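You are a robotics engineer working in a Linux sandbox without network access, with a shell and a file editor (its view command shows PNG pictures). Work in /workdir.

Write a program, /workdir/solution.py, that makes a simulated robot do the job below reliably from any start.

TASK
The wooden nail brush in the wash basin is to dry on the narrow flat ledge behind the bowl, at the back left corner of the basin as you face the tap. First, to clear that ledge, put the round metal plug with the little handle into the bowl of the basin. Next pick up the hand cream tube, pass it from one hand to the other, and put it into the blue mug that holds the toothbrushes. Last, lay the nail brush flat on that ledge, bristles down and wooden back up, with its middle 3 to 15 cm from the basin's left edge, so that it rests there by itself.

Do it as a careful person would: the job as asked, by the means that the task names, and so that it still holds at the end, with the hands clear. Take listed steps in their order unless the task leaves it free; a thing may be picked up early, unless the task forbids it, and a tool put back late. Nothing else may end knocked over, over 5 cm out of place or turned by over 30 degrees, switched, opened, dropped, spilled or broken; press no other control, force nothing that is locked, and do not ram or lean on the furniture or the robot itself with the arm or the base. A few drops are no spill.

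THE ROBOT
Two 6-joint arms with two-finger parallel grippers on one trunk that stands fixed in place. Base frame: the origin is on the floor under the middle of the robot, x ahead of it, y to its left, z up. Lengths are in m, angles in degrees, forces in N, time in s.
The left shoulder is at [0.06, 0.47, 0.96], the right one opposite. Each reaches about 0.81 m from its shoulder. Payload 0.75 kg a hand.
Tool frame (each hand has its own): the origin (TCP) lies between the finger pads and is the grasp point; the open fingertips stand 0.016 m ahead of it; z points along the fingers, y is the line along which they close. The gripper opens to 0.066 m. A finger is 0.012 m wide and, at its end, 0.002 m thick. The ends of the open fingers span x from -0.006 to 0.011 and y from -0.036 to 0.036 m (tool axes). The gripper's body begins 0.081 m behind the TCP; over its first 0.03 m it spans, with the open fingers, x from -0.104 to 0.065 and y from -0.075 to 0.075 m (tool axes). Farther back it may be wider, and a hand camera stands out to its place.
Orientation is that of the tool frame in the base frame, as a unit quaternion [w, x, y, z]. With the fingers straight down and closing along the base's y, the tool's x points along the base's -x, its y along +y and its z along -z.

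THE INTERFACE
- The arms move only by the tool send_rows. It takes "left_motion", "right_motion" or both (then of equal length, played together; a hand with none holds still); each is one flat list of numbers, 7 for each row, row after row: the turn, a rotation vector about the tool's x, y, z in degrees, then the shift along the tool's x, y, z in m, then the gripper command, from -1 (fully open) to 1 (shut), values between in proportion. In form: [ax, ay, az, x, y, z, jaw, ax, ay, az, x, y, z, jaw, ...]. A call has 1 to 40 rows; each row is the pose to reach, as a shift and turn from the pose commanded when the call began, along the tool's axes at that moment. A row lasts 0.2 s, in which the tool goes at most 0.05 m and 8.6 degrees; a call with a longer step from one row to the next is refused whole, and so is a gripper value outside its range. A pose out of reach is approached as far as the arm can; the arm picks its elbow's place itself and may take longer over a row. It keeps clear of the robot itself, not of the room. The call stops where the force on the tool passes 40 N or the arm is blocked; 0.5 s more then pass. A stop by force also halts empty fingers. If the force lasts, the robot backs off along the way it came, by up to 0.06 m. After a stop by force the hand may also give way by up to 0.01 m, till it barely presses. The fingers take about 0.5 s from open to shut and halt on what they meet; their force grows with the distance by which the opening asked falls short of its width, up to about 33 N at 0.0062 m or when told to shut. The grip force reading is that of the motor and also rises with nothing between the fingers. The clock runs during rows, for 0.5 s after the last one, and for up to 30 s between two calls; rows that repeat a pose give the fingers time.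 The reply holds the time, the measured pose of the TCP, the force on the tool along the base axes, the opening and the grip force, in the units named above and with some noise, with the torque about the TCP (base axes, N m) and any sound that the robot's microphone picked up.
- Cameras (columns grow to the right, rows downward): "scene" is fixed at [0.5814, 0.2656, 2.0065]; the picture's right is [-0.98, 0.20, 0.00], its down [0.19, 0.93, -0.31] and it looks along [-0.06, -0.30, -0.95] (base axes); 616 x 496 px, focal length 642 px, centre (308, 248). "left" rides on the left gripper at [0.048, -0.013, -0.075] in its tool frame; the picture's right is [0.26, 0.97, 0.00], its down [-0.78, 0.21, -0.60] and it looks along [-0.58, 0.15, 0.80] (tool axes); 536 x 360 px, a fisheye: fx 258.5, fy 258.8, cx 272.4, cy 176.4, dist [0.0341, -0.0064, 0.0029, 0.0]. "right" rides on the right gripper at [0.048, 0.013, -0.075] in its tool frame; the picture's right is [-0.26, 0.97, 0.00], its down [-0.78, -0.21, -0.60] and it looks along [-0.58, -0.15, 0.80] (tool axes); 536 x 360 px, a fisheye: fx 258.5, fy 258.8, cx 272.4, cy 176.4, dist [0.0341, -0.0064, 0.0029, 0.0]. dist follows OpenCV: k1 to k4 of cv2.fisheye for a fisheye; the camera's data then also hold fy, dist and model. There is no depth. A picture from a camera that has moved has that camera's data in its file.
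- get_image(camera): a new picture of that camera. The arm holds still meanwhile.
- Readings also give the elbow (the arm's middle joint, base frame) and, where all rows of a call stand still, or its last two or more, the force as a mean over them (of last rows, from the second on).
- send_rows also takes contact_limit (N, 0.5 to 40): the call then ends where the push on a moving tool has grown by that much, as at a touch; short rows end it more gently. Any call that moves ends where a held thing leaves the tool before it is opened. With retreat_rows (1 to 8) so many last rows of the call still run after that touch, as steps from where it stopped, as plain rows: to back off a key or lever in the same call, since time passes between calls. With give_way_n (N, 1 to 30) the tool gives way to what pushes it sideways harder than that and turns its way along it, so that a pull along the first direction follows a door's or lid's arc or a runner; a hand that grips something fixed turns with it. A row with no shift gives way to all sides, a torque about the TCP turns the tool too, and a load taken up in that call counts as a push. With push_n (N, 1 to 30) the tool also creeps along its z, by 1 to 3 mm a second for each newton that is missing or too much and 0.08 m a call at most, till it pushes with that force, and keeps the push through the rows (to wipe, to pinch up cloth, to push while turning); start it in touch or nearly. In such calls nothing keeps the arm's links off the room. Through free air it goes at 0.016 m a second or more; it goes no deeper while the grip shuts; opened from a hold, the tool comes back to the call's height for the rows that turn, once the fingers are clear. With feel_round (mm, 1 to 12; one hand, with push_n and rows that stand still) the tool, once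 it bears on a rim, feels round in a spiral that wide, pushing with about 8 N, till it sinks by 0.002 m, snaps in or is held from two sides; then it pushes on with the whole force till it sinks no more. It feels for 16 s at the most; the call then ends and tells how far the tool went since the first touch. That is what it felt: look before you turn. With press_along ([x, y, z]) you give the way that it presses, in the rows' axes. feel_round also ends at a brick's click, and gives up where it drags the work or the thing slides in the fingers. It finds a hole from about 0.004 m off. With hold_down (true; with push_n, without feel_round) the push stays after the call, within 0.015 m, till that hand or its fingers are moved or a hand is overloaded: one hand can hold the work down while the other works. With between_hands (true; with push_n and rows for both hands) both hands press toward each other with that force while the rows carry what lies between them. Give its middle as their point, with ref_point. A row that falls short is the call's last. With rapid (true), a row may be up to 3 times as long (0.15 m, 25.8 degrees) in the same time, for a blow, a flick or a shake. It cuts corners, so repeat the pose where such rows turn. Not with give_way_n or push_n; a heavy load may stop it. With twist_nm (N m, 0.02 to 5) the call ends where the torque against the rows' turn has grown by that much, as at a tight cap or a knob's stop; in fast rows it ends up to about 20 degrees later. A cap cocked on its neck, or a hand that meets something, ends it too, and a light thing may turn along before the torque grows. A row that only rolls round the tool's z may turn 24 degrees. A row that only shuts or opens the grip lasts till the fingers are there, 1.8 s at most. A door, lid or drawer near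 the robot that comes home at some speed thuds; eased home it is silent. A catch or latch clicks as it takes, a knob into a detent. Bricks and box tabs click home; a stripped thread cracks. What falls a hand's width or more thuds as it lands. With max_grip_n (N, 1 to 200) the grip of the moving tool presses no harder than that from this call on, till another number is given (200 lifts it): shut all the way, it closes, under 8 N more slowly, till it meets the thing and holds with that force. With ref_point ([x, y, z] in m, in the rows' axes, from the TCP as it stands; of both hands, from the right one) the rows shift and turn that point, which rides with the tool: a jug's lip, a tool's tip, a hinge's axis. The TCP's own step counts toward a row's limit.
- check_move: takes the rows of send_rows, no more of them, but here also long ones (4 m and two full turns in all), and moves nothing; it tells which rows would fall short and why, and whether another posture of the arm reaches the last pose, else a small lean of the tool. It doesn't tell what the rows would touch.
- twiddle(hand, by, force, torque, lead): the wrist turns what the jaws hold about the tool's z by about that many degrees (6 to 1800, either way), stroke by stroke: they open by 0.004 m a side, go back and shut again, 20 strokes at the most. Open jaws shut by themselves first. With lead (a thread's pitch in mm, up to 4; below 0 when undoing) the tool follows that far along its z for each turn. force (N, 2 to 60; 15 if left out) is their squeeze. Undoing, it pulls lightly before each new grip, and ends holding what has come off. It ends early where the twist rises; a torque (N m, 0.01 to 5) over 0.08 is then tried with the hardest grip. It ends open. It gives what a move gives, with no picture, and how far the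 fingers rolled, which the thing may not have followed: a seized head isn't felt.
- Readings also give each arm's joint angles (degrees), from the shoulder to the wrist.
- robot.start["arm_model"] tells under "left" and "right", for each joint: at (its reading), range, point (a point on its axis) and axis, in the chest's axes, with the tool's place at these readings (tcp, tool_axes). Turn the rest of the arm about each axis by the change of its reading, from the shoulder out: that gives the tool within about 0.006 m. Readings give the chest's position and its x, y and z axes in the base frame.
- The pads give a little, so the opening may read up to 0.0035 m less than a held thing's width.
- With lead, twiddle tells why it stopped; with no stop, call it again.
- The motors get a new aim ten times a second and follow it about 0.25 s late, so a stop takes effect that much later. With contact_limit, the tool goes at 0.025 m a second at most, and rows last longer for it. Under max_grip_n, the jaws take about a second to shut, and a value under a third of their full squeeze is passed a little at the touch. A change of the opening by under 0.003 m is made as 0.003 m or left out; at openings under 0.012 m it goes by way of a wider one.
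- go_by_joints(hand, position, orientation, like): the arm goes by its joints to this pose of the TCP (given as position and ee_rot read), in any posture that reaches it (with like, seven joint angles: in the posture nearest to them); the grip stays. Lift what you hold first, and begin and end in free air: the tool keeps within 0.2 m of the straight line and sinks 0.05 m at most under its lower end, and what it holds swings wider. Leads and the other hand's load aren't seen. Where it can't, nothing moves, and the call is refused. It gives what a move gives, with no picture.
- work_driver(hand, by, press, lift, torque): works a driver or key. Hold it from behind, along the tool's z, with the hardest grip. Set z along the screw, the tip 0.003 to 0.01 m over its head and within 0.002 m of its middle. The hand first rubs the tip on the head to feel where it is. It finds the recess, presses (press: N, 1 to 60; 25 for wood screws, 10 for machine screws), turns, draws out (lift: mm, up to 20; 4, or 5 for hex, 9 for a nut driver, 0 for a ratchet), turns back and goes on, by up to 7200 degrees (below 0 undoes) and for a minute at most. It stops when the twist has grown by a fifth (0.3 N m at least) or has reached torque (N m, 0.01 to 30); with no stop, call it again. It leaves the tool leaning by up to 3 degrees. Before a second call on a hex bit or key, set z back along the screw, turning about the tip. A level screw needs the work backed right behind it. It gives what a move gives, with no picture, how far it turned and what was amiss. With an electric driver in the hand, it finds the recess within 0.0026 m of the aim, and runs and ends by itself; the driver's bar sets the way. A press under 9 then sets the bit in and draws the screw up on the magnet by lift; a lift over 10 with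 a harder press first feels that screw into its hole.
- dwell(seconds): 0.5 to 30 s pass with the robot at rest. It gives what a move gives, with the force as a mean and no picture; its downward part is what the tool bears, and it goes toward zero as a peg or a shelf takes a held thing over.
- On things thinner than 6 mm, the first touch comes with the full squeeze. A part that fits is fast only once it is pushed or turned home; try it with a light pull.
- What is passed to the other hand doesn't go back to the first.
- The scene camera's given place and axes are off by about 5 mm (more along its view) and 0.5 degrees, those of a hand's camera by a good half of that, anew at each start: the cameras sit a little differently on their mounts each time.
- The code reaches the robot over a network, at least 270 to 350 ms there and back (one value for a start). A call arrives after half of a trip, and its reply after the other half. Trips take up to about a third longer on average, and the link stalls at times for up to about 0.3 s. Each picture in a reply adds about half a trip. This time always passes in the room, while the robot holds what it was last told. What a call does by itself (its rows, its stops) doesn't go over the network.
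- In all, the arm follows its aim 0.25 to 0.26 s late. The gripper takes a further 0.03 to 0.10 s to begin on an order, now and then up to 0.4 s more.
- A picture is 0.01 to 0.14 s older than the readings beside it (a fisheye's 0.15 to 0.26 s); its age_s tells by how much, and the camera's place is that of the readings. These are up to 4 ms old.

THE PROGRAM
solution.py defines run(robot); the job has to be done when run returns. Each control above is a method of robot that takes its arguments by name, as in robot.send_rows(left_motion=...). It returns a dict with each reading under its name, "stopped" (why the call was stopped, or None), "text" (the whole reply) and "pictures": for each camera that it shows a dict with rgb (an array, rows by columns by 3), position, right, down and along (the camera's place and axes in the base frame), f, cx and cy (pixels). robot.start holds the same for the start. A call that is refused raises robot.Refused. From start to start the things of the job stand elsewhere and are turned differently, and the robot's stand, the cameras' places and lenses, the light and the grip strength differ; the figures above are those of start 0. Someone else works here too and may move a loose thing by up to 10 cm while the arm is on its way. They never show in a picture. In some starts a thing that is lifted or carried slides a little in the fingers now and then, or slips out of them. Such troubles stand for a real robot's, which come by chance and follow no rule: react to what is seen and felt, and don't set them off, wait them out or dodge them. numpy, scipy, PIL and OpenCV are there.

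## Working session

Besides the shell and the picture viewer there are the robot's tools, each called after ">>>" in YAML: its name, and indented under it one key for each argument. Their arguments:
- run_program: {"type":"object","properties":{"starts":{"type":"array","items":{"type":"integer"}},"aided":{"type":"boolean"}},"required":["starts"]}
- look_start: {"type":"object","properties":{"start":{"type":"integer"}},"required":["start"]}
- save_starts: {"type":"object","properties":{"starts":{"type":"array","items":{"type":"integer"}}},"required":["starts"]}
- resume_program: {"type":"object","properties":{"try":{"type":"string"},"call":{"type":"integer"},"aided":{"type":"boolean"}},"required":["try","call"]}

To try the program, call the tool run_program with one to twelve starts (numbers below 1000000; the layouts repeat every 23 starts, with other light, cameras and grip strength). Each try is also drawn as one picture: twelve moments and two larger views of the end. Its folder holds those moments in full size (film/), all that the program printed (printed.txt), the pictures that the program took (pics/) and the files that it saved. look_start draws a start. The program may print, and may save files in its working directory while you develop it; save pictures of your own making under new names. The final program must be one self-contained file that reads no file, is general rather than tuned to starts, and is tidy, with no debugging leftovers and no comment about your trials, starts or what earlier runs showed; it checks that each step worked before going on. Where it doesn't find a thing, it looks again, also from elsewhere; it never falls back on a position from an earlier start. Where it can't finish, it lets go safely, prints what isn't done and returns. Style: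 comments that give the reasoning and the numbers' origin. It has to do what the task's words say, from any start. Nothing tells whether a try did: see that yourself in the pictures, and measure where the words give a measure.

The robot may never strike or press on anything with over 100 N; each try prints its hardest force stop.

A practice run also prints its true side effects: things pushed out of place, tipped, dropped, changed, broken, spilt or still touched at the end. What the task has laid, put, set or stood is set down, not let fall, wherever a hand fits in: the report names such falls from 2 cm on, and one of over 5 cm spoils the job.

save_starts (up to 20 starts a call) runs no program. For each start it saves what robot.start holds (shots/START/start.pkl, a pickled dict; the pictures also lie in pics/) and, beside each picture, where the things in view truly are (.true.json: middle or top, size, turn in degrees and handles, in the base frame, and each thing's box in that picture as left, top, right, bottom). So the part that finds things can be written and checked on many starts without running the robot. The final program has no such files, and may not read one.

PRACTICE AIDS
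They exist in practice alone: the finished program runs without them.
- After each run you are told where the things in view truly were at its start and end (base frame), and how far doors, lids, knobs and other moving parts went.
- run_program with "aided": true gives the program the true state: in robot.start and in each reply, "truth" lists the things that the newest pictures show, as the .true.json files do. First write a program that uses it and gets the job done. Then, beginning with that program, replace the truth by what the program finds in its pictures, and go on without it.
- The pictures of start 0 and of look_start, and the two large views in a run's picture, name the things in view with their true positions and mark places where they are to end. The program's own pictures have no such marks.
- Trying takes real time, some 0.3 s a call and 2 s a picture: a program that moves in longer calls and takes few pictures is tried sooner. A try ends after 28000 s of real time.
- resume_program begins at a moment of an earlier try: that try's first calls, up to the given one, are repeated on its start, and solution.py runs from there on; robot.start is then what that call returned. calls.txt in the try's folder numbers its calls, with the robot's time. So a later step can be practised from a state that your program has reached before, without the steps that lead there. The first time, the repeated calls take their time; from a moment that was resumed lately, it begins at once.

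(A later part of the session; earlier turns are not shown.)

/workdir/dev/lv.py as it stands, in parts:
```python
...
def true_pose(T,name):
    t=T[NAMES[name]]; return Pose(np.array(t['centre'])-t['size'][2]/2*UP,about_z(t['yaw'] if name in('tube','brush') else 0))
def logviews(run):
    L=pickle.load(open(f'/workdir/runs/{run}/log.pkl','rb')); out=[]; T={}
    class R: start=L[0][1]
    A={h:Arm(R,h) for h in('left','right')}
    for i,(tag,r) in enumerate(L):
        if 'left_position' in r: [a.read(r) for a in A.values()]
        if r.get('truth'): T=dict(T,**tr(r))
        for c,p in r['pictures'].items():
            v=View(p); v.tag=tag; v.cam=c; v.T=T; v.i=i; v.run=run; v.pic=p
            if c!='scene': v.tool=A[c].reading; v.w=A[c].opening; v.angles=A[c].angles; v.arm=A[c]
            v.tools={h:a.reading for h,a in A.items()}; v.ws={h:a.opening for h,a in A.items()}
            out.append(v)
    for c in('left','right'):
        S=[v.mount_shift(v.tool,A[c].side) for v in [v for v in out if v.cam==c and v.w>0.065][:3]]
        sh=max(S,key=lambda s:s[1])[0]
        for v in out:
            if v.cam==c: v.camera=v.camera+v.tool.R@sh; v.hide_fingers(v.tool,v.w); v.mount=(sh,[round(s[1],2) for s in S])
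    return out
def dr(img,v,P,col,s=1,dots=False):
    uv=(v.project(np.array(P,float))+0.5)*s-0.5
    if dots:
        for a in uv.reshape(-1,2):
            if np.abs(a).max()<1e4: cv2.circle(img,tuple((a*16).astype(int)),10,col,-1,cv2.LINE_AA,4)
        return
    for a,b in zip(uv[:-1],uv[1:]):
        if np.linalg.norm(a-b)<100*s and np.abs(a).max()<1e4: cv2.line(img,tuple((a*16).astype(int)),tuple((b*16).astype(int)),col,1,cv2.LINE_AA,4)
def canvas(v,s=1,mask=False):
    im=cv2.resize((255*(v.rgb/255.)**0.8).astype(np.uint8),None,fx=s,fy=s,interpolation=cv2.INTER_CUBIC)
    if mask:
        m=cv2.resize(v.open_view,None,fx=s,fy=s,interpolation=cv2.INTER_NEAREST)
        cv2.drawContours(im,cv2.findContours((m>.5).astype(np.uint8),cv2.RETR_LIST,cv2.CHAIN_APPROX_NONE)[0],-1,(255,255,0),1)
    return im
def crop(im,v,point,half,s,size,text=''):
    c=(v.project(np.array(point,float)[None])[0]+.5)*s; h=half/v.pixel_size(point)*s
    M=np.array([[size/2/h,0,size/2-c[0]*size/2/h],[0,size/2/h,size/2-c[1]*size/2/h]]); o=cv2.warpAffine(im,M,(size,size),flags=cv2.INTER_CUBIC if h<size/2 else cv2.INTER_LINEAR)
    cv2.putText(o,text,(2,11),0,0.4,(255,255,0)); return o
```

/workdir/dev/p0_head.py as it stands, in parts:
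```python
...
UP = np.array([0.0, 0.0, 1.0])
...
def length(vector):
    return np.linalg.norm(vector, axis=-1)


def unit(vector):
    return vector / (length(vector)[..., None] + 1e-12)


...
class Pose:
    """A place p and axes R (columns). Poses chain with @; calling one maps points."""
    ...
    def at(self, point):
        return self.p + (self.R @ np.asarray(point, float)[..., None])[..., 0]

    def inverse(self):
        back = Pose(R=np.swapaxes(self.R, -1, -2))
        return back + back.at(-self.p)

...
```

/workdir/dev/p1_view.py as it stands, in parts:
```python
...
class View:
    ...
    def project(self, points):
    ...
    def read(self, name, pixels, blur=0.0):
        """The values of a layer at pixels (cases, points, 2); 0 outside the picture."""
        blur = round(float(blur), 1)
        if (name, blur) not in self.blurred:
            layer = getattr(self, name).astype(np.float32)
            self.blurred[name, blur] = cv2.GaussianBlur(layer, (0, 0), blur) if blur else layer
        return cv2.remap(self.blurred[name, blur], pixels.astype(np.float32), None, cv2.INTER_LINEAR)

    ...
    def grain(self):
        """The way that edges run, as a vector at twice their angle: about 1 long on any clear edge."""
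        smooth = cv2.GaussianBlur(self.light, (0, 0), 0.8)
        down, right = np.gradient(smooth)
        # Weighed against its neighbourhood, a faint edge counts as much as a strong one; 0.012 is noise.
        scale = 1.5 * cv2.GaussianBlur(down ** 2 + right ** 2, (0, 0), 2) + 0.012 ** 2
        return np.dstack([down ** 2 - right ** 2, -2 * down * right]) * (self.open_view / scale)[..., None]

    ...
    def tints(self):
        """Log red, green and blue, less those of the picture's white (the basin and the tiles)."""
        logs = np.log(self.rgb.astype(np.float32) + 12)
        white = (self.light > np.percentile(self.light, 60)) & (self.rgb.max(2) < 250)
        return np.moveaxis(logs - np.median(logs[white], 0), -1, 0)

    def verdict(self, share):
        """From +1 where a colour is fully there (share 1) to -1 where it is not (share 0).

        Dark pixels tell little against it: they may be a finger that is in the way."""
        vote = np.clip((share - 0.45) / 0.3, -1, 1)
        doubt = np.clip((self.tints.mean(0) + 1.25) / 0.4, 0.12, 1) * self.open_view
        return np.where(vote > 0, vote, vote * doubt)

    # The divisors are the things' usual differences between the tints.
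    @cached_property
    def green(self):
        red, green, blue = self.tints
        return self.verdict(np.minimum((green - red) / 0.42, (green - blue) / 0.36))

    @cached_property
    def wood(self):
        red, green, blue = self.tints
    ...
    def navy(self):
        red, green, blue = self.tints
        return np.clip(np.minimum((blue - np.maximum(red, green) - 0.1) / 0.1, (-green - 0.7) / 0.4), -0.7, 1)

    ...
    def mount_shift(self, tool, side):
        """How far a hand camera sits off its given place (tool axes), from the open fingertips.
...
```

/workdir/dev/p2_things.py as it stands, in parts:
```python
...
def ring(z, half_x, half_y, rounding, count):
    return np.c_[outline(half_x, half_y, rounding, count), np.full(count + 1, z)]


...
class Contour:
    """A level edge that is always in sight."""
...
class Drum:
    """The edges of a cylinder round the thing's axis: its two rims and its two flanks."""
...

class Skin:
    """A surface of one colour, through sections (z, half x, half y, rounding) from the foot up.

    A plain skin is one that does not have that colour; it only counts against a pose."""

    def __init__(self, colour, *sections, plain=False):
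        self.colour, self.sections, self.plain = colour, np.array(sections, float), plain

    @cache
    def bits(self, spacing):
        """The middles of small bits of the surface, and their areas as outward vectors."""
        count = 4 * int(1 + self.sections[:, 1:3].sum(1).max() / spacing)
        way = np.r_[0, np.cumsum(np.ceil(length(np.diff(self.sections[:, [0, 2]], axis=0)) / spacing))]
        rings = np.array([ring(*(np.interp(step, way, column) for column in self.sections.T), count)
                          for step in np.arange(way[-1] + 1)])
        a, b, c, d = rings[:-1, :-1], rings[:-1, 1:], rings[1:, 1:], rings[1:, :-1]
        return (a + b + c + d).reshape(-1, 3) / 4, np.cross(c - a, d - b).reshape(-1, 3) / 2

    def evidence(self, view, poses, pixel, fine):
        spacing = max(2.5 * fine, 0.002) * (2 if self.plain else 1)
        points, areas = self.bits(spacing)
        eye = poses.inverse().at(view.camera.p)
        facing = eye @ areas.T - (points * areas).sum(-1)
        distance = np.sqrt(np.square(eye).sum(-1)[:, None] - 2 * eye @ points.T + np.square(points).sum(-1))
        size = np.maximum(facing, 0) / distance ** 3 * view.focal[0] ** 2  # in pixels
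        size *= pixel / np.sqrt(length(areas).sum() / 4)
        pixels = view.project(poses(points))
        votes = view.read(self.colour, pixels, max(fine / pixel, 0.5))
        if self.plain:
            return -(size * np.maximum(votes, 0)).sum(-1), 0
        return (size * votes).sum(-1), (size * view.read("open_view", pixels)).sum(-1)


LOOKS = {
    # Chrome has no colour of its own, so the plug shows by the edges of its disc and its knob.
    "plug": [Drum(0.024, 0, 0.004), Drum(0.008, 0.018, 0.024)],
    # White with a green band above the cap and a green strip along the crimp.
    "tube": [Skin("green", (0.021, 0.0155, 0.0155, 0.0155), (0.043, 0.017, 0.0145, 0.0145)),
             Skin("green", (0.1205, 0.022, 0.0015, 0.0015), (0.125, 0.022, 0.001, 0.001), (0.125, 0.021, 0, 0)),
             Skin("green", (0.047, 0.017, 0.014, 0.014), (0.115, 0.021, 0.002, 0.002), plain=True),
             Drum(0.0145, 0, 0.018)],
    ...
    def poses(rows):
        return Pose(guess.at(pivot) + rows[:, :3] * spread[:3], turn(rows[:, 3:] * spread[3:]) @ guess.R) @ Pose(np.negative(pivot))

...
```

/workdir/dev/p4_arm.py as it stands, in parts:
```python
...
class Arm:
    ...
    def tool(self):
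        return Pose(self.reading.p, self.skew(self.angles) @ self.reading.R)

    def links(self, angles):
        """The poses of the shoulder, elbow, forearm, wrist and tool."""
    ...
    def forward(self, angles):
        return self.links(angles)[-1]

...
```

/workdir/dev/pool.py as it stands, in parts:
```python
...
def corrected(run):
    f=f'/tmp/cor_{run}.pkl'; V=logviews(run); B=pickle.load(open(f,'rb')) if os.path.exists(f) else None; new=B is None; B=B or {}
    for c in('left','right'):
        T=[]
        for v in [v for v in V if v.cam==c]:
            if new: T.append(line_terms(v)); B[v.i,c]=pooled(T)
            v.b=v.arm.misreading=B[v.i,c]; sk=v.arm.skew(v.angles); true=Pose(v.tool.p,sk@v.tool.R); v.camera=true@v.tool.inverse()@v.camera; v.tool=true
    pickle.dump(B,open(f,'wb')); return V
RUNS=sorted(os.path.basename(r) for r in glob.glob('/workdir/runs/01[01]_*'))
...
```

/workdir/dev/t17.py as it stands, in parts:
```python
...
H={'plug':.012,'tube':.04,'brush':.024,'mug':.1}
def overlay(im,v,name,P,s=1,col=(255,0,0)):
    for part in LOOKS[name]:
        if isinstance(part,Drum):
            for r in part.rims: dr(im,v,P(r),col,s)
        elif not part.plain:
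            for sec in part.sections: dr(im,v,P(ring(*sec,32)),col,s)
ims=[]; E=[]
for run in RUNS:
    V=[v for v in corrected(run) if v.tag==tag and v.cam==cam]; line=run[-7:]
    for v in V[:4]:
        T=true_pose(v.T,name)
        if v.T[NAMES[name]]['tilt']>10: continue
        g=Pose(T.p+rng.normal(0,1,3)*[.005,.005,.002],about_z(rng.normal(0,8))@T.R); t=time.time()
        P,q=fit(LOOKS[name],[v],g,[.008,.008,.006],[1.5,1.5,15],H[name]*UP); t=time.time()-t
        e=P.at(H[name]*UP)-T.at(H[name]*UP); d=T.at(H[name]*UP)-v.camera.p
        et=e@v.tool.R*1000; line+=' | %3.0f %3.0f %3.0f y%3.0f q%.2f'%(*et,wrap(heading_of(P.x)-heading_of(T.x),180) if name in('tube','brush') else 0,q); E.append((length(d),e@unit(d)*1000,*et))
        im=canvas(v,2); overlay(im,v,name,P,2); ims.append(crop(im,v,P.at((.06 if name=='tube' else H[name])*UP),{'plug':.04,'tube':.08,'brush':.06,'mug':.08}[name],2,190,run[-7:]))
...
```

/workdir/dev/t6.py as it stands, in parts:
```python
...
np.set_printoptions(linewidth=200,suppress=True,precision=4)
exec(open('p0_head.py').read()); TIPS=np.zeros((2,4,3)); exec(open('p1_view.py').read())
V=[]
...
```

View /tmp/a.png

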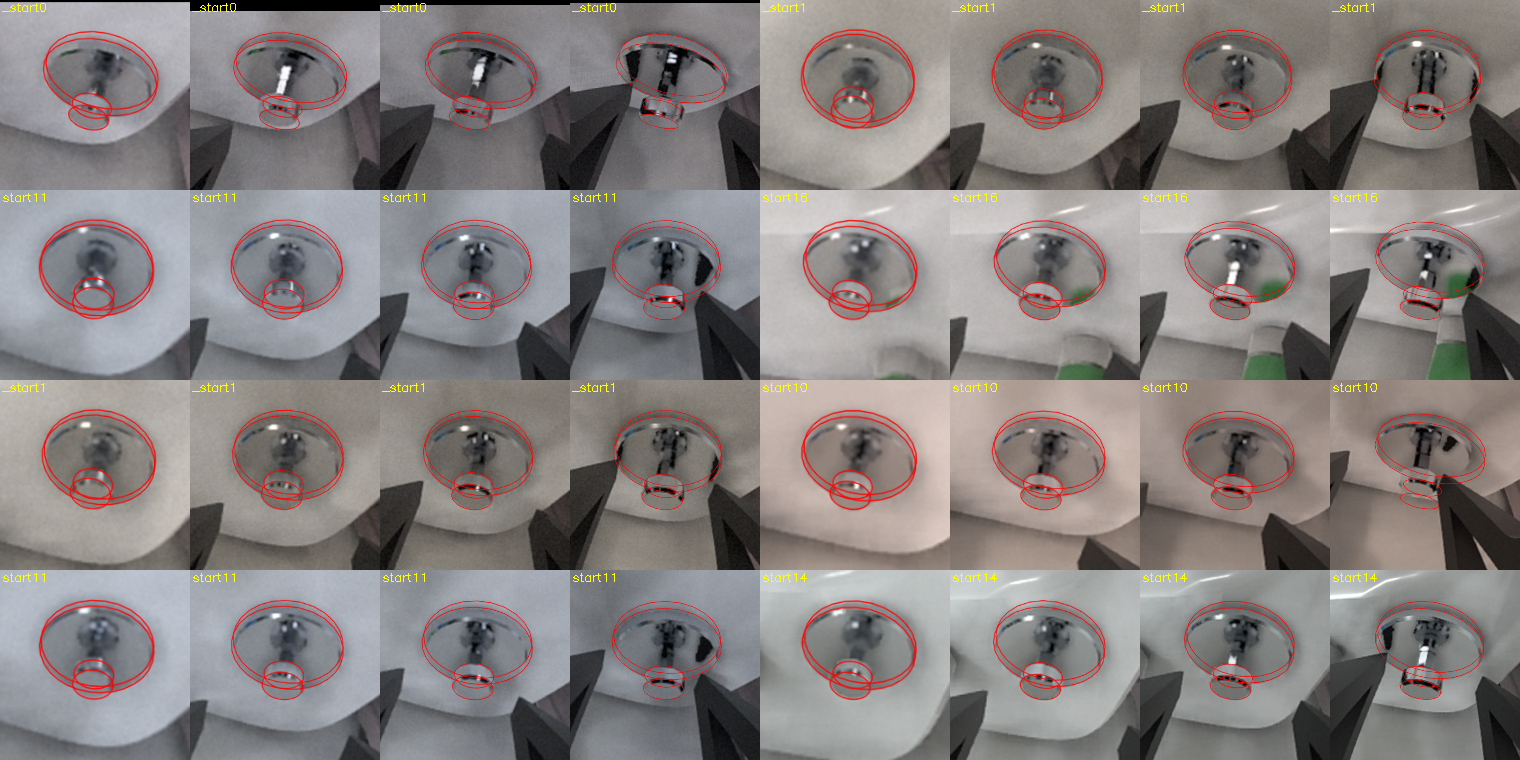

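```bash
cd /workdir/dev; cat > t18.py <<'E'
from pool import *
ims=[]
for run in ['010_start0','011_start10','011_start17','011_start5']:
    V=[v for v in corrected(run) if v.tag=='watch plug']
    for v in (V[0],V[3]):
        T=true_pose(v.T,'plug'); g=v.grain; m=length(g); hsv=np.dstack([(np.degrees(np.arctan2(g[...,1],g[...,0]))%360)/2,np.full_like(m,160),np.clip(m*200,0,255)]).astype(np.uint8)
        ims+= [crop(canvas(v),v,T.at(.01*UP),.04,1,380),crop(cv2.cvtColor(hsv,cv2.COLOR_HSV2RGB),v,T.at(.01*UP),.04,1,380)]
sheet(ims[:12],4,'/tmp/a.png')
E
python t18.py
```

```text
(no output)
```

View /tmp/a.png

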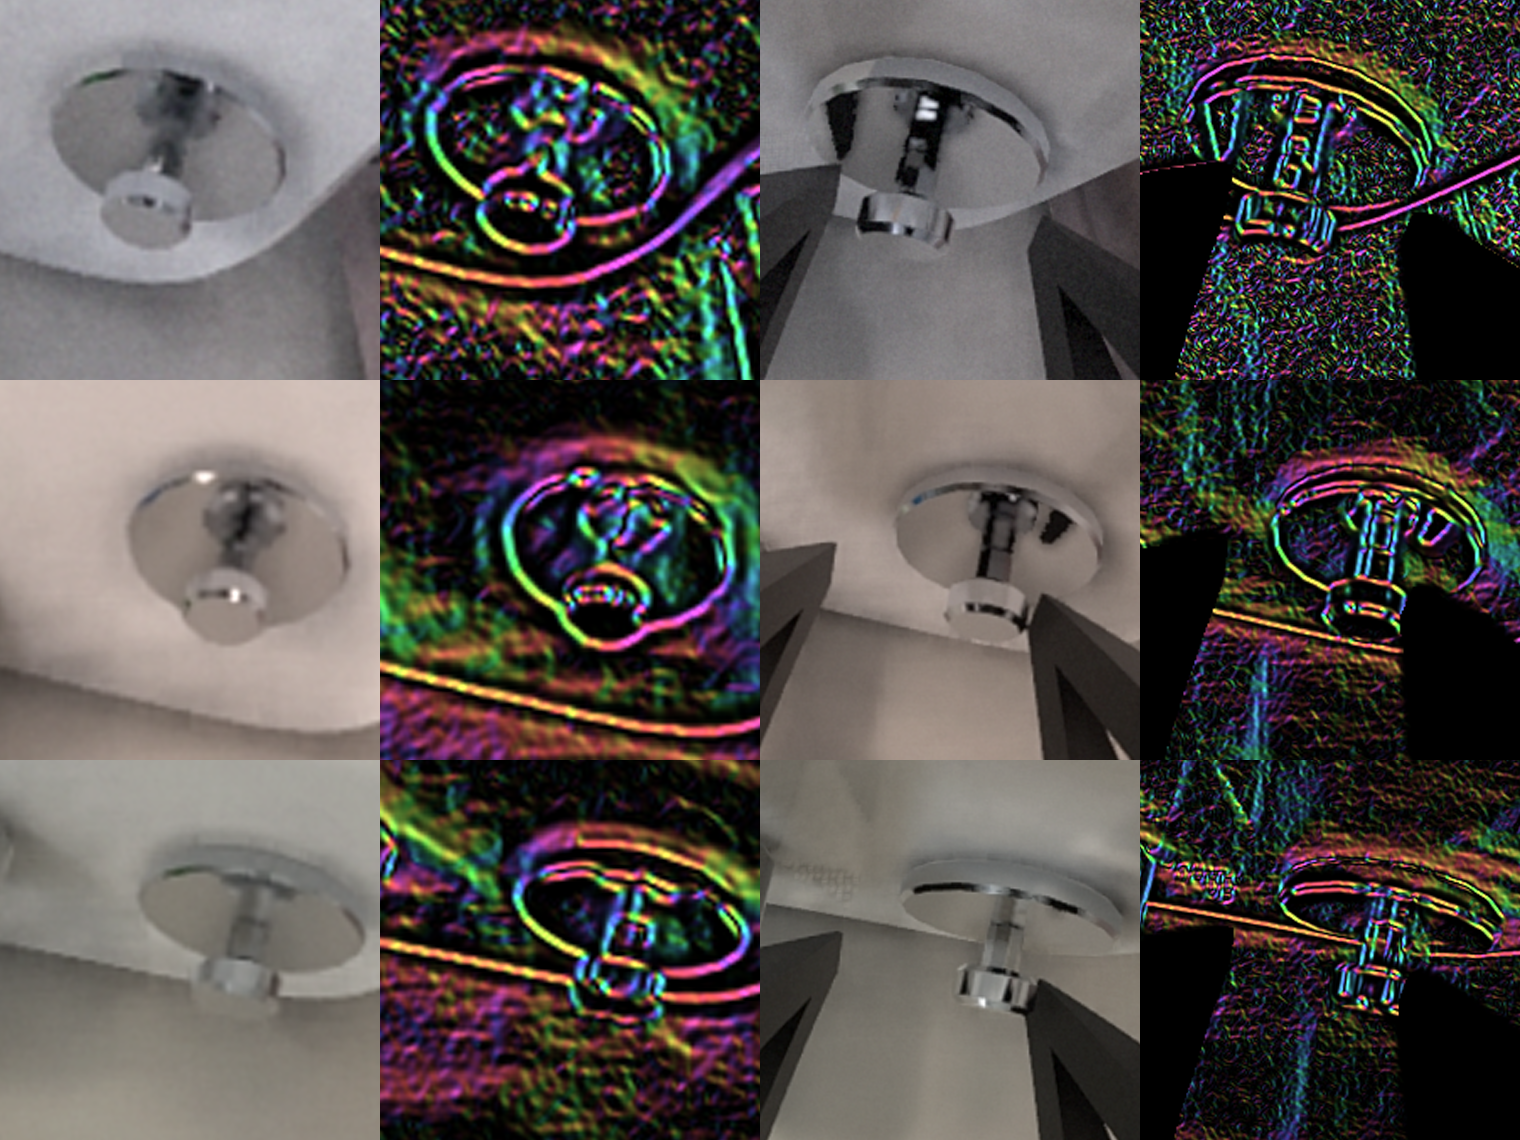

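```bash
cd /workdir/dev; python - <<'E'
s=open('p1_view.py').read()
s=s.replace('''        smooth = cv2.GaussianBlur(self.light, (0, 0), 0.8)
        down, right = np.gradient(smooth)
''','''        # Taking off a wider blur drops the soft edges of shadows.
        down, right = np.gradient(cv2.GaussianBlur(self.light, (0, 0), 0.8) - cv2.GaussianBlur(self.light, (0, 0), 4))
''').replace("0.012 is noise","0.01 is noise").replace("+ 0.012 ** 2","+ 0.01 ** 2")
open('p1_view.py','w').write(s)
s=open('p2_things.py').read()
s=s.replace('[Drum(0.024, 0, 0.004), Drum(0.008, 0.018, 0.024)]','[Contour(ring(0.0045, 0.0235, 0.0235, 0.0235, 32)), Drum(0.008, 0.018, 0.0235)]')
open('p2_things.py','w').write(s)
s=open('t17.py').read()
s=s.replace("        elif not part.plain:","        elif isinstance(part,Contour): dr(im,v,P(part.points),col,s)\n        elif not part.plain:")
s=s.replace("E.append((length(d),e@unit(d)*1000,*et))","E.append((length(d),e@unit(d)*1000,*et)); R.append((run,v.i,v.cam,v.angles,v.b,e,length(d),v.tool.R))").replace("ims=[]; E=[]","ims=[]; E=[]; R=[]")
s+="pickle.dump(R,open(f'/tmp/res_{name}_{cam}.pkl','wb'))\n"
open('t17.py','w').write(s)
s=open('lv.py').read()
s=s.replace("        S=[v.mount_shift(v.tool,A[c].side) for v in [v for v in out if v.cam==c and v.w>0.065][:3]]","        f=f'/tmp/ms_{run}_{c}.pkl'\n        if not os.path.exists(f): pickle.dump([v.mount_shift(v.tool,A[c].side) for v in [v for v in out if v.cam==c and v.w>0.065][:3]],open(f,'wb'))\n        S=pickle.load(open(f,'rb'))")
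open('lv.py','w').write(s)
E
python t17.py plug watch_plug left; python t17.py tube watch_tube left; cp /tmp/a.png /tmp/b.png; python t17.py brush watch_brush left
```

```text
_start0 |   3  -7  -5 y  0 q0.56 |   4  -7 -10 y  0 q0.52 |   7  -7 -12 y  0 q0.61 |   6  -8 -11 y  0 q0.60
_start1 |  -0  -2  -1 y  0 q0.60 |  -0  -3   2 y  0 q0.55 |   2  -3  -3 y  0 q0.58 |  -0  -3  -0 y  0 q0.57
start11 |   3   2  -6 y  0 q0.59 |   1   3   0 y  0 q0.52 |   1   3   3 y  0 q0.48 |   3   3  -2 y  0 q0.48
start16 |   2  -1   2 y  0 q0.62 |   4  -1  -5 y  0 q0.63 |   3  -1  -4 y  0 q0.70 |   4  -1  -3 y  0 q0.71
_start1 |   4  -3  -6 y  0 q0.51 |   2  -3  -3 y  0 q0.57 |   2  -3  -3 y  0 q0.58 |   5  -4  -7 y  0 q0.60
start10 |   1   9   3 y  0 q0.57 |   6   7 -11 y  0 q0.53 |   3   9  -0 y  0 q0.66 |   3   8   0 y  0 q0.58
start11 |   3   3  -3 y  0 q0.65 |   1   4   1 y  0 q0.56 |   3   4  -3 y  0 q0.49 |   3   3  -2 y  0 q0.56
start14 |   1  -6  -4 y  0 q0.59 |   1  -6  -2 y  0 q0.59 |   3  -6  -7 y  0 q0.65 |   4  -6  -7 y  0 q0.67
start17 |   5  11  -4 y  0 q0.52 |   6  10  -5 y  0 q0.57 |   7   9  -7 y  0 q0.51 |  18 -14 -51 y  0 q0.58
_start2 |   2  -3  -8 y  0 q0.54 |   3  -2  -8 y  0 q0.66 |   3  -1  -5 y  0 q0.57 |   4  -3  -6 y  0 q0.65
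start21 |   8   8  -6 y  0 q0.49 |   7   6  -4 y  0 q0.53 |   9   4 -11 y  0 q0.55 |   8   5  -6 y  0 q0.69
_start3 |   0  -9  -5 y  0 q0.64 |   5  -9 -18 y  0 q0.63 |   2  -9  -8 y  0 q0.70 |   3  -8  -8 y  0 q0.60
_start5 |  -2 -10 -11 y  0 q0.52 |   1  -6 -19 y  0 q0.47 |   2  -9  -9 y  0 q0.50 |   2  -9  -7 y  0 q0.53
_start9 |   1   4  -4 y  0 q0.56 |   5   3 -13 y  0 q0.49 |   2   3  -3 y  0 q0.61 |   3   3  -2 y  0 q0.79
t 0.0738072395324707
0 0.095 6 mean [-15.4   7.1  -3.6 -13.3] sd [18.3  5.4  6.5 17.2]
0.095 0.12 15 mean [-6.2  3.6 -0.9 -5.1] sd [4.2 2.3 5.6 3.6]
0.12 0.15 20 mean [-6.6  3.  -0.5 -6. ] sd [6.3 2.  6.  6. ]
0.15 0.5 15 mean [-4.6  2.3 -0.4 -4.2] sd [3.6 2.3 6.2 3.4]
_start0 |   1   0  -3 y -6 q0.66 |   4  -1 -13 y 33 q0.64 |   2   0  -6 y -2 q0.70 |   1  -0  -9 y 23 q0.76
_start1 |   0   2  -3 y  1 q0.64 |   3   1 -10 y 14 q0.66 |   2   2 -10 y 23 q0.72
start11
start16 |  -5  -0   4 y  4 q0.70 |  -2  -2   1 y  2 q0.70 |  -1  -2  -1 y  2 q0.67 |  -2  -2   0 y -3 q0.75
_start1 |  -3   1  -3 y -0 q0.64 |  -3   1  -4 y -2 q0.70 |  -1  -1 -11 y 24 q0.68 |   0  -1 -10 y  1 q0.71
start10 | -10  10   3 y -1 q0.64 |  -9  10   2 y  1 q0.64 |  -8   9   2 y  2 q0.67 |  -8   8   1 y-56 q0.77
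start11 |   1  15  -5 y -0 q0.69 |   2  14  -6 y -2 q0.67 |   5  13 -16 y 60 q0.78
start14 |   1 -10  -5 y  1 q0.66 |   2 -10  -7 y -1 q0.64 |   0 -10  -7 y  1 q0.71 |   2 -11  -5 y -5 q0.83
start17 |   4  13   2 y  4 q0.66 |   4  13   0 y -0 q0.71 |   5  13  -1 y  2 q0.76 |   4  12   2 y  2 q0.81
_start2 |  -0  -3  -2 y  1 q0.62 |   0  -3  -3 y  1 q0.64 |  -1  -4  -4 y 32 q0.66 |   1  -4  -3 y 29 q0.74
start21 |   8   8  -2 y  2 q0.68 |   7   8  -3 y  3 q0.67 |   6   9  -1 y  2 q0.72 |   6   8  -3 y-27 q0.89
_start3 |   2  -7   5 y  0 q0.69 |   2  -8   1 y  3 q0.73 |   2  -7   1 y -0 q0.73 |   5  -7  -4 y-51 q0.77
_start5 | -13 -12   7 y -4 q0.59 |  -8 -12   4 y-18 q0.65 |  -7 -11   3 y-16 q0.70 |  -6 -10   5 y-10 q0.78
_start9 |  -2  -1   5 y  2 q0.64 |   1  -0   2 y -0 q0.68 |   1   0   1 y  2 q0.65 |   2  -0  -1 y 26 q0.67
t 0.2547469139099121
0 0.095 10 mean [-3.5  1.4 -1.5 -2.9] sd [4.4 3.3 6.9 4.5]
0.095 0.12 12 mean [-2.6 -0.1 -0.4 -2.9] sd [4.7 3.9 7.2 4.4]
0.12 0.15 15 mean [-2.8 -0.1  2.2 -3.4] sd [6.5 4.9 8.2 5.9]
0.15 0.5 13 mean [ 0.8 -1.2  1.4  0.4] sd [4.5 5.3 8.1 3.9]
_start0 |   4  -2  -1 y  0 q0.83 |   4  -1  -1 y -1 q0.87 |   3  -1  -0 y  0 q0.88 |   3  -0  -0 y -0 q0.92
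_start1
start11
start16 |   0  -2   1 y  1 q0.85 |   1  -2   0 y  1 q0.87 |   0  -2   1 y  1 q0.88 |   1  -1   1 y  1 q0.93
_start1 |   1  -1  -3 y  0 q0.82 |   2   1  -1 y  0 q0.85 |   2   0  -1 y  0 q0.85 |   2   1  -0 y  1 q0.90
start10 |  -0   6  -6 y  1 q0.83 |  -0   6  -5 y  1 q0.85 |  -1   6  -4 y  0 q0.86 |  -0   6  -5 y  1 q0.91
start11
start14 |   2  -4   1 y  0 q0.84 |   1  -4   3 y -0 q0.88 |   1  -4   3 y -0 q0.89 |   1  -4   3 y -0 q0.92
start17 |   1   8  -6 y  1 q0.85 |   2   8  -7 y  1 q0.87 |   2   8  -8 y  1 q0.88 |   2   8  -7 y  1 q0.97
_start2 |   2  -2   0 y  1 q0.84 |   2  -2  -0 y  0 q0.86 |   2  -2   0 y  1 q0.88 |   2  -2   1 y  0 q0.92
start21 |   0   8  -7 y  0 q0.84 |   1   8  -6 y  1 q0.87 |   1   8  -7 y  1 q0.87 |   1   9  -6 y  1 q0.99
_start3 |   2  -4   4 y  0 q0.84 |   2  -4   4 y -0 q0.87 |   1  -4   5 y -0 q0.88 |   1  -4   5 y -0 q0.90
_start5 |   4 -12   8 y -0 q0.82 |   2 -12  10 y -0 q0.85 |   2 -12  11 y -1 q0.89 |   2 -11  11 y  0 q0.89
_start9 |   0   1   1 y  0 q0.84 |   0   2   0 y -2 q0.90 |   3   0  -3 y  1 q0.82 |   3   1  -1 y  0 q0.85
t 0.35665202140808105
0 0.095 10 mean [-1.2  1.2  1.4 -0.9] sd [2.7 0.9 4.5 3.7]
0.095 0.12 11 mean [-0.   1.5 -0.9  1. ] sd [4.4 0.9 6.4 6. ]
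0.12 0.15 11 mean [-1.   1.6 -0.1 -0.4] sd [3.7 1.1 5.7 4.6]
0.15 0.5 12 mean [-1.3  1.6 -0.4 -1. ] sd [3.8 1.3 5.3 4.3]
```

View /tmp/b.png

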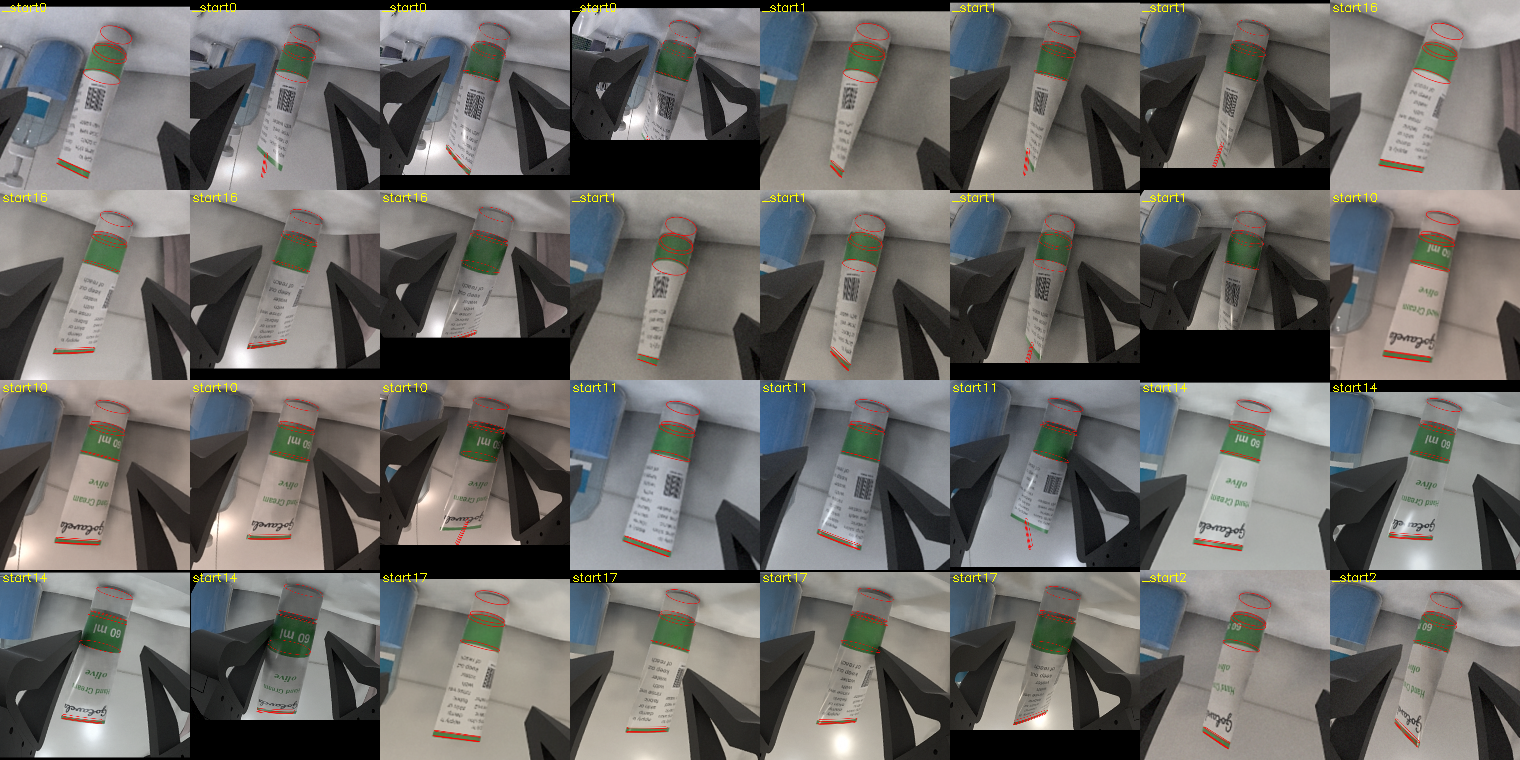

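View /tmp/a.png

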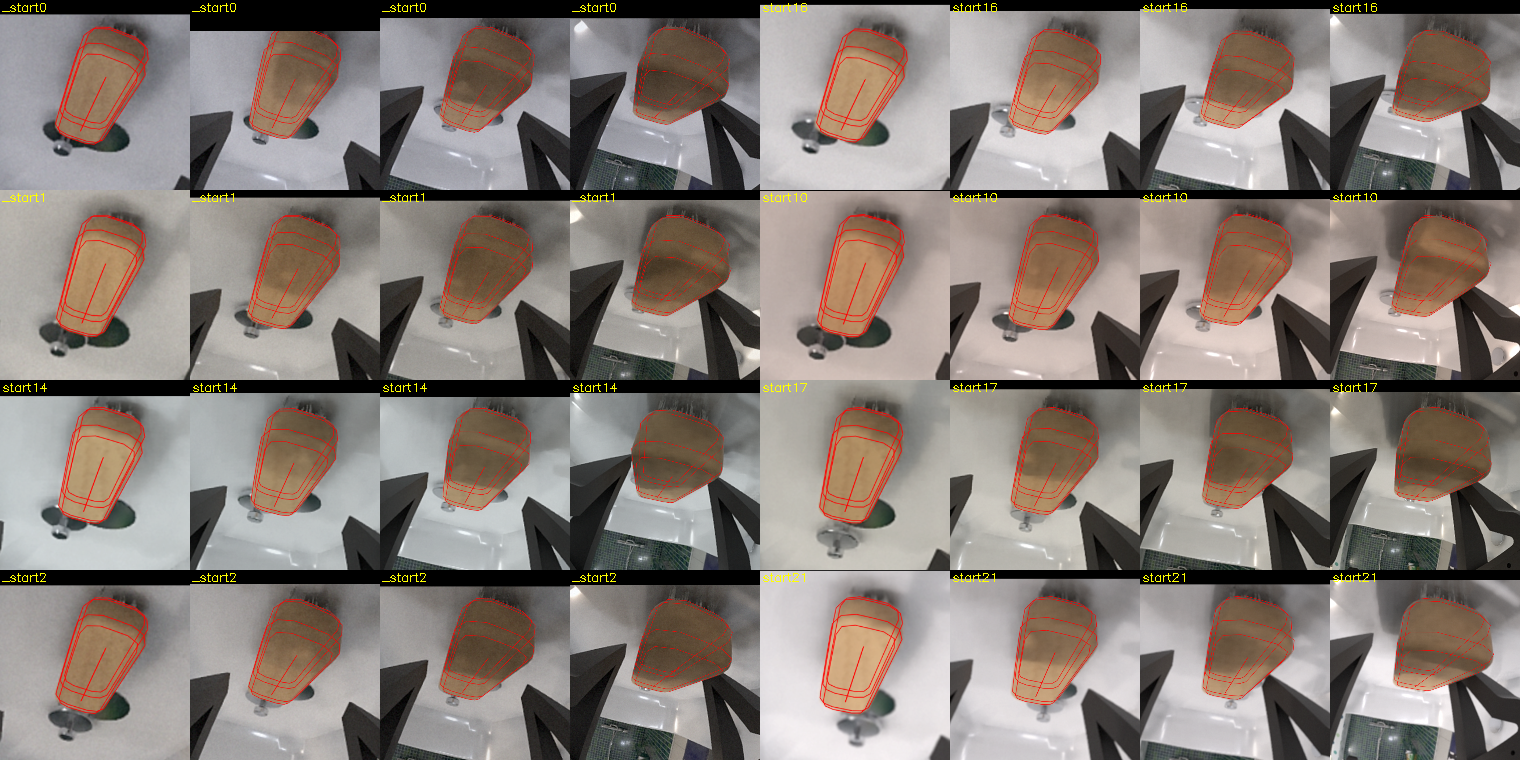

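```bash
cd /workdir/dev; cat > t19.py <<'E'
from pool import *
arm=logviews('011_start3')[2].arm; print(arm.name)
rows=[]
for n in('brush','tube','plug'):
    R=pickle.load(open(f'/tmp/res_{n}_left.pkl','rb'))
    for run in RUNS:
        r=[x for x in R if x[0]==run]
        if not r: continue
        e=np.median([x[5] for x in r],0); x=r[min(1,len(r)-1)]; q,b,Rt=x[3],x[4],x[7]
        J=np.array([arm.forward(q+np.eye(6)[k]*1.0).p-arm.forward(q).p for k in range(6)])
        rows.append((n,run,-e,J,b,Rt))
        if n=='brush': print(run,(-e@Rt*1000).round(),((b[3:]@J[3:])@Rt*1000).round(),b.round(1),q.round())
for n in('brush','tube','plug'):
    S=[r for r in rows if r[0]==n]; Y=np.concatenate([r[2]@r[5] for r in S])*1000
    X=np.concatenate([np.c_[np.array([(r[3][k]*r[4][k])@r[5] for k in(3,4)]).T*1000,np.eye(3)] for r in S]); c=np.linalg.lstsq(X,Y,rcond=None)[0]
    print(n,c.round(2),'sd before',Y.reshape(-1,3).std(0).round(1),'after',(Y-X@c).reshape(-1,3).std(0).round(1))
E
python t19.py
```

```text
left
010_start0 [-3.  1.  1.] [-1. -9.  0.] [ 0.2 -0.1 -0.1 -0.1  2.6 -4.1] [-35.  47.  82. -57.  39.  97.]
010_start16 [-0.  2. -1.] [-1.  1.  0.] [ 0.6 -0.3 -0.3 -0.7 -0.3 -3.9] [-35.  47.  83. -56.  39.  96.]
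011_start1 [-2. -1.  1.] [ 1. -6.  0.] [ 0.2  0.1  0.1  0.9  1.6 -2.9] [-27.  39.  97. -53.  40. 104.]
011_start10 [ 0. -6.  5.] [6. 8. 1.] [-0.2 -0.1 -0.1  2.  -2.6 -2.3] [-26.  39.  96. -53.  40. 104.]
011_start14 [-1.  4. -3.] [-3. -3.  0.] [ 0.7 -0.1 -0.1 -1.1  0.9 -0.3] [-35.  47.  84. -56.  39.  97.]
011_start17 [-2. -8.  7.] [ 6. -3.  0.] [-0.6 -0.3 -0.3  3.1  0.6 -1.7] [-35.  47.  83. -57.  39.  97.]
011_start2 [-2.  2. -0.] [-2. -1.  0.] [ 0.5 -0.2 -0.2 -0.9  0.2 -3.8] [-35.  47.  83. -57.  39.  97.]
011_start21 [-1. -8.  6.] [ 6. -8.  0.] [-0.4 -0.2 -0.2  3.4  1.8  0.6] [-35.  47.  83. -56.  39.  97.]
011_start3 [-1.  4. -4.] [-5. -3.  0.] [ 0.3  0.1  0.1 -1.7  1.1 -0.1] [-30.  43.  92. -60.  40. 106.]
011_start5 [ -2.  12. -10.] [-9.  7.  1.] [ 0.3 -0.4 -0.4 -4.3 -1.8 -1.2] [-34.  47.  83. -56.  41.  99.]
011_start9 [-1. -1.  1.] [2. 4. 0.] [-0.1 -0.1 -0.1  0.6 -1.3 -3.5] [-35.  47.  83. -56.  39.  98.]
brush [ 0.21  0.17 -1.43  0.2   0.21] sd before [0.9 5.7 4.8] after [1.  5.5 4.8]
tube [ 1.81 -0.1  -0.56 -0.63  2.38] sd before [4.1 8.  4.3] after [3.8 5.2 4.3]
plug [-0.16  0.26 -3.34  0.08  4.9 ] sd before [2.1 5.9 3.2] after [2.4 5.6 3.2]
```

```bash
cd /workdir/dev; cat > t19.py <<'E'
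from pool import *
arm=logviews('011_start3')[2].arm
D={}
for n in('brush','tube','plug'):
    R=pickle.load(open(f'/tmp/res_{n}_left.pkl','rb'))
    for run in RUNS:
        r=[x for x in R if x[0]==run]
        if not r: continue
        e=np.median([x[5] for x in r],0); x=r[min(1,len(r)-1)]; q,b,Rt=x[3],x[4],x[7]
        if n=='plug': e=e-Rt@[.003,0,-.005]
        J=np.array([arm.forward(q+np.eye(6)[k]*1.0).p-arm.forward(q).p for k in range(6)])
        D.setdefault(run,[]).append((n,-e,J,b,q))
for run,S in D.items():
    if len(S)<3: continue
    b=S[0][3]; qs=[s[4] for s in S]+[logviews(run)[2].angles]
    A=[s[2].T*1000/2 for s in S]; y=[s[1]*1000/2 for s in S]
    for q in qs:
        ch=arm.links(q); Jr=np.array([UP,ch[0].y,ch[1].y,ch[2].z,ch[3].y,ch[4].z]).T; A.append(Jr/.7); y.append(Jr@b/.7)
    A.append(np.eye(6)/3); y.append(np.zeros(6)); A=np.vstack(A); y=np.concatenate(y); c=np.linalg.lstsq(A,y,rcond=None)[0]
    print(run[-7:],*[(s[1]*1000).round().astype(int) for s in S],'b',b[3:].round(1),'fit',c.round(1),'res',((y-A@c)[:9]*2).std().round(1))
E
python t19.py
```

```text
_start0 [ 1 -3  2] [ 5 -5 -3] [ 4  8 -2] b [-0.1  2.6 -4.1] fit [ 0.4  1.3 -2.  -0.3  2.7 -3.7] res 1.4
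start16 [2 0 1] [-2  1 -2] [0 1 1] b [-0.7 -0.3 -3.9] fit [ 0.2 -0.3  0.4 -0.7 -0.6 -4.1] res 0.8
_start1 [-1 -2  0] [ 4 -2 -6] [0 3 1] b [ 0.9  1.6 -2.9] fit [ 0.1  0.9 -1.6  0.8  2.2 -3. ] res 1.7
start10 [-6 -3 -5] [-10  -4  -7] [-3 -9  4] b [ 2.  -2.6 -2.3] fit [-1.1 -0.9  1.5  1.9 -2.6 -2.8] res 1.6
start14 [4 1 3] [ 6 10  0] [ 0  6 -1] b [-1.1  0.9 -0.3] fit [ 0.7  0.1 -0.3 -1.3  0.9 -0.2] res 0.7
start17 [-8 -6 -5] [  0 -13   4] [  3 -10   2] b [ 3.1  0.6 -1.7] fit [-1.   0.8 -1.2  2.9  0.8 -1.9] res 0.8
_start2 [ 2 -1  1] [ 3  3 -1] [ 2  1 -2] b [-0.9  0.2 -3.8] fit [ 0.2  0.3 -0.5 -0.9  0.2 -3.9] res 0.6
start21 [-9 -4 -5] [ 3 -9  4] [ 4 -5  3] b [3.4 1.8 0.6] fit [-0.8  1.1 -1.5  3.2  1.8  0.4] res 0.8
_start3 [4 2 4] [6 5 2] [ 3  8 -3] b [-1.7  1.1 -0.1] fit [ 0.9  0.3 -0.5 -1.7  1.2  0.2] res 0.8
_start5 [12  6  9] [-7 12 -6] [ 3  9 -6] b [-4.3 -1.8 -1.2] fit [ 1.2 -0.9  1.3 -4.3 -2.2 -0.6] res 2.8
_start9 [-1 -2  0] [0 1 1] [-2 -3  0] b [ 0.6 -1.3 -3.5] fit [-0.2 -0.3  0.5  0.3 -1.1 -3.3] res 1.1
```

```bash
cd /workdir/dev; python - <<'E'
s=open('p2_things.py').read()
old=s[s.index('class Skin:'):s.index('    @cache\n    def bits')]
new='''class Skin:
    """A surface of one colour, through sections (z, half x, half y, rounding) from the foot up.

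    weights tell how much a pixel counts that has the colour, and one that has not."""

    def __init__(self, colour, *sections, weights=(1, -1)):
        self.colour, self.sections, self.weights = colour, np.array(sections, float), weights

'''
s=s.replace(old,new)
old=s[s.index('        spacing = max(2.5'):s.index('LOOKS = {')]
new='''        points, areas = self.bits(max(2.5 * fine, 0.002) * (1 if self.weights[0] > 0 else 2))
        eye = poses.inverse().at(view.camera.p)
        facing = eye @ areas.T - (points * areas).sum(-1)
        distance = np.sqrt(np.square(eye).sum(-1)[:, None] - 2 * eye @ points.T + np.square(points).sum(-1))
        size = np.maximum(facing, 0) / distance ** 3 * view.focal[0] ** 2  # in pixels
        size *= pixel / np.sqrt(length(areas).sum() / 4)
        pixels = view.project(poses(points))
        votes = view.read(self.colour, pixels, max(fine / pixel, 0.5)) @ np.array(self.weights)
        return (size * votes).sum(-1), (size * view.read("open_view", pixels)).sum(-1) * max(self.weights[0], 0)


PLAIN, THIN = (-1, 0), (1.5, -0.3)  # must not have the colour; so thin that blur mixes in its surroundings

'''
s=s.replace(old,new).replace('plain=True','weights=PLAIN').replace("(0.125, 0.021, 0, 0)),","(0.125, 0.021, 0, 0), weights=THIN),")
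open('p2_things.py','w').write(s)
s=open('p1_view.py').read()
old=s[s.index('    def verdict'):s.index('    # The divisors')]
new='''    def verdict(self, share):
        """How far each pixel speaks for a colour and how far against it, from its share of it.

        Dark pixels tell little against it: they may be a finger that is in the way."""
        vote = np.clip((share - 0.45) / 0.3, -1, 1)
        lit = np.clip((self.tints.mean(0) + 1.25) / 0.4, 0.12, 1) * self.open_view
        return np.dstack([np.maximum(vote, 0), np.maximum(-vote, 0) * lit])

'''
s=s.replace(old,new).replace("return np.clip(np.minimum((blue - np.maximum(red, green) - 0.1) / 0.1, (-green - 0.7) / 0.4), -0.7, 1)","return self.verdict(np.minimum((blue - np.maximum(red, green)) / 0.24, -green / 1.5))")
open('p1_view.py','w').write(s)
s=open('t17.py').read().replace("elif not part.plain","elif part.weights[0]>0").replace("for v in V[:4]:","for v in (V[:4] if name!='mug' else V[-1:]):")
s=s.replace("        if v.T[NAMES[name]]['tilt']>10: continue","        if v.T[NAMES[name]]['tilt']>(10 if cam=='left' or name=='mug' else 45): continue\n        if cam=='right' and name=='tube':\n            lv=[u for u in corrected(run) if u.tag=='held tube' and u.cam=='left'][0]; L=v.tools['left']; R0=L.R@lv.tools['left'].R.T@true_pose(lv.T,'tube').R; T=Pose(np.array(v.T['cream tube']['centre'])-.0625*R0[:,2],R0); H['tube']=.1")
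s=s.replace("[1.5,1.5,15]","[1.5,1.5,15] if cam=='left' or name=='mug' else 4")
open('t17.py','w').write(s)
E
python t17.py tube watch_tube left; python t17.py tube watch_tube right; cp /tmp/a.png /tmp/b.png; python t17.py mug watch_mug right; python - <<'E'
import cv2,numpy as np
a=cv2.imread('/tmp/b.png'); b=cv2.imread('/tmp/a.png'); cv2.imwrite('/tmp/a.png',np.vstack([a[:570],b]))
E
```

```text
_start0 |   1   0  -3 y -6 q0.68 |   1   1  -5 y -2 q0.68 |   2   0  -6 y -3 q0.71 |   1  -0  -9 y  9 q0.75
_start1 |   0   2  -3 y  1 q0.64 |   3   1 -10 y 14 q0.67 |   2   2 -10 y 10 q0.71
start11
start16 |  -5  -0   4 y  4 q0.72 |  -2  -2   1 y  2 q0.71 |  -1  -2  -1 y  3 q0.67 |  -2  -2   0 y -3 q0.76
_start1 |  -3   1  -3 y -1 q0.66 |  -3   0  -4 y-10 q0.70 |   0  -0  -7 y  0 q0.64 |   0  -1 -10 y  1 q0.71
start10 | -10  11   3 y -1 q0.67 |  -9  10   2 y  1 q0.66 |  -8   9   2 y  2 q0.68 |  -9   8   4 y -2 q0.72
start11 |   1  16  -4 y -0 q0.71 |   1  15  -5 y -1 q0.69 |   1  16  -5 y  1 q0.80
start14 |   2 -10  -4 y  1 q0.67 |   2 -10  -6 y -1 q0.65 |   0 -10  -7 y  1 q0.70 |   2 -11  -6 y  7 q0.82
start17 |   4  13   2 y  4 q0.68 |   4  13   0 y -0 q0.72 |   5  13  -1 y  2 q0.77 |   4  12   2 y  2 q0.81
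_start2 |  -0  -3  -2 y -3 q0.63 |   0  -3  -3 y  0 q0.66 |  -1  -4  -3 y -0 q0.64 |   1  -4  -3 y 29 q0.74
start21 |   8   8  -1 y  1 q0.70 |   7   8  -3 y  2 q0.69 |   5   8  -2 y  1 q0.73 |   6   8  -4 y-16 q0.85
_start3 |   2  -7   5 y  1 q0.71 |   2  -8   1 y  3 q0.75 |   2  -7   1 y  1 q0.74 |   5  -7  -0 y -0 q0.76
_start5 | -13 -12   7 y -4 q0.59 |  -8 -12   5 y -4 q0.62 |  -7 -11   4 y -3 q0.67 |  -6 -10   5 y-10 q0.78
_start9 |  -1  -2   3 y -5 q0.65 |   1  -0   2 y -1 q0.69 |   1  -0   1 y  0 q0.67 |   2   0  -0 y 14 q0.66
t 0.25113892555236816
0 0.095 10 mean [-3.2  1.4 -1.4 -2.5] sd [4.4 3.3 6.8 4.6]
0.095 0.12 12 mean [-2.1 -0.1 -0.3 -2.3] sd [4.9 4.1 7.1 4.2]
0.12 0.15 15 mean [-1.2 -0.6  2.5 -1.8] sd [4.7 4.6 8.5 4. ]
0.15 0.5 13 mean [ 0.7 -1.1  1.3  0.3] sd [4.3 5.2 8.1 3.7]
_start0 |   1  -5   3 y -1 q0.32 |   6  -5  -0 y  2 q0.22 |   2  -6   5 y -0 q0.22 |   4  -6   3 y -2 q0.20
_start1
start11
start16 |   3  -1  -3 y  6 q0.25 |   2  -0   2 y  2 q0.24 |   2  -0  -1 y  0 q0.27 |   4  -2   2 y -1 q0.33
_start1 |   2  -1   1 y  0 q0.39 |   9  -1  -6 y  5 q0.31 |   7   0  -3 y -1 q0.28 |  14  -1  -4 y  4 q0.25
start10 |  -0   1   1 y -9 q0.33 |  -4  -2   6 y  2 q0.26 |   2   1  -4 y  1 q0.20 |   2  -1   1 y -1 q0.29
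start11
start14 |  -3  -1  -1 y  4 q0.14 |  -1   4  -1 y  2 q0.16 |  -3   7   5 y -9 q0.09 |  -2   5   1 y  1 q0.21
start17 |  -1  -3  -4 y -4 q0.39 |   2  -5  -4 y -1 q0.30 |  -2  -7   5 y -2 q0.43 |   2  -5   1 y -3 q0.50
_start2 |  -1  -1   2 y -6 q0.34 |  -2  -1   4 y -3 q0.22 |  -0  -1   3 y  1 q0.19 |   8  -9 -10 y  1 q0.14
start21 |  -1  -4   2 y -3 q0.17 |   1  -4  -0 y -2 q0.17 |  -7  -7  15 y -4 q0.25 |  -4  -6   5 y -2 q0.33
_start3 |   5   5  -1 y  3 q0.31 |   3   5   0 y  2 q0.23 |   3   6  -1 y  2 q0.19 |  -1   7   1 y -2 q0.35
_start5 |   2   1   2 y  1 q0.48 |  -2   0   6 y  2 q0.42 |   2   1  -1 y -1 q0.32 |  15   4 -10 y  1 q0.28
_start9 |  -2  -1  -1 y -2 q0.35 |  -1  -1  -2 y -4 q0.35 |  -2  -2   2 y -1 q0.37 |   3   0  -3 y -1 q0.38
t 0.24959421157836914
0 0.095 6 mean [-6.8  6.8 -0.8 -3.7] sd [7.  6.1 5.4 4.8]
0.095 0.12 14 mean [ 0.8  1.1 -0.7  1.5] sd [4.1 3.1 4.2 3.2]
0.12 0.15 13 mean [ 1.1  0.6 -1.3  1.4] sd [6.1 3.9 3.4 5.2]
0.15 0.5 11 mean [ 0.1  0.6 -0.9  0.1] sd [2.2 2.4 2.6 2.1]
_start0 |   1 -14   1 y  0 q0.43
_start1
start11
start16 |   2  -4  -3 y  0 q0.46
_start1 |  -4  -9   8 y  0 q0.51
start10 |   1  -0  -4 y  0 q0.46
start11
start14 |   1  -5  -4 y  0 q0.56
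start17 |  -2  -8  -1 y  0 q0.53
_start2 |  -2  -7   2 y  0 q0.48
start21 |   2  -5  -4 y  0 q0.48
_start3 |  -4  18   3 y  0 q0.36
_start5 |   1  -9   5 y  0 q0.43
_start9 |   3   1 -11 y  0 q0.45
t 0.4327583312988281
0.15 0.5 11 mean [-0.6 -0.2 -3.8 -0.7] sd [5.1 2.4 8.  4.8]
```

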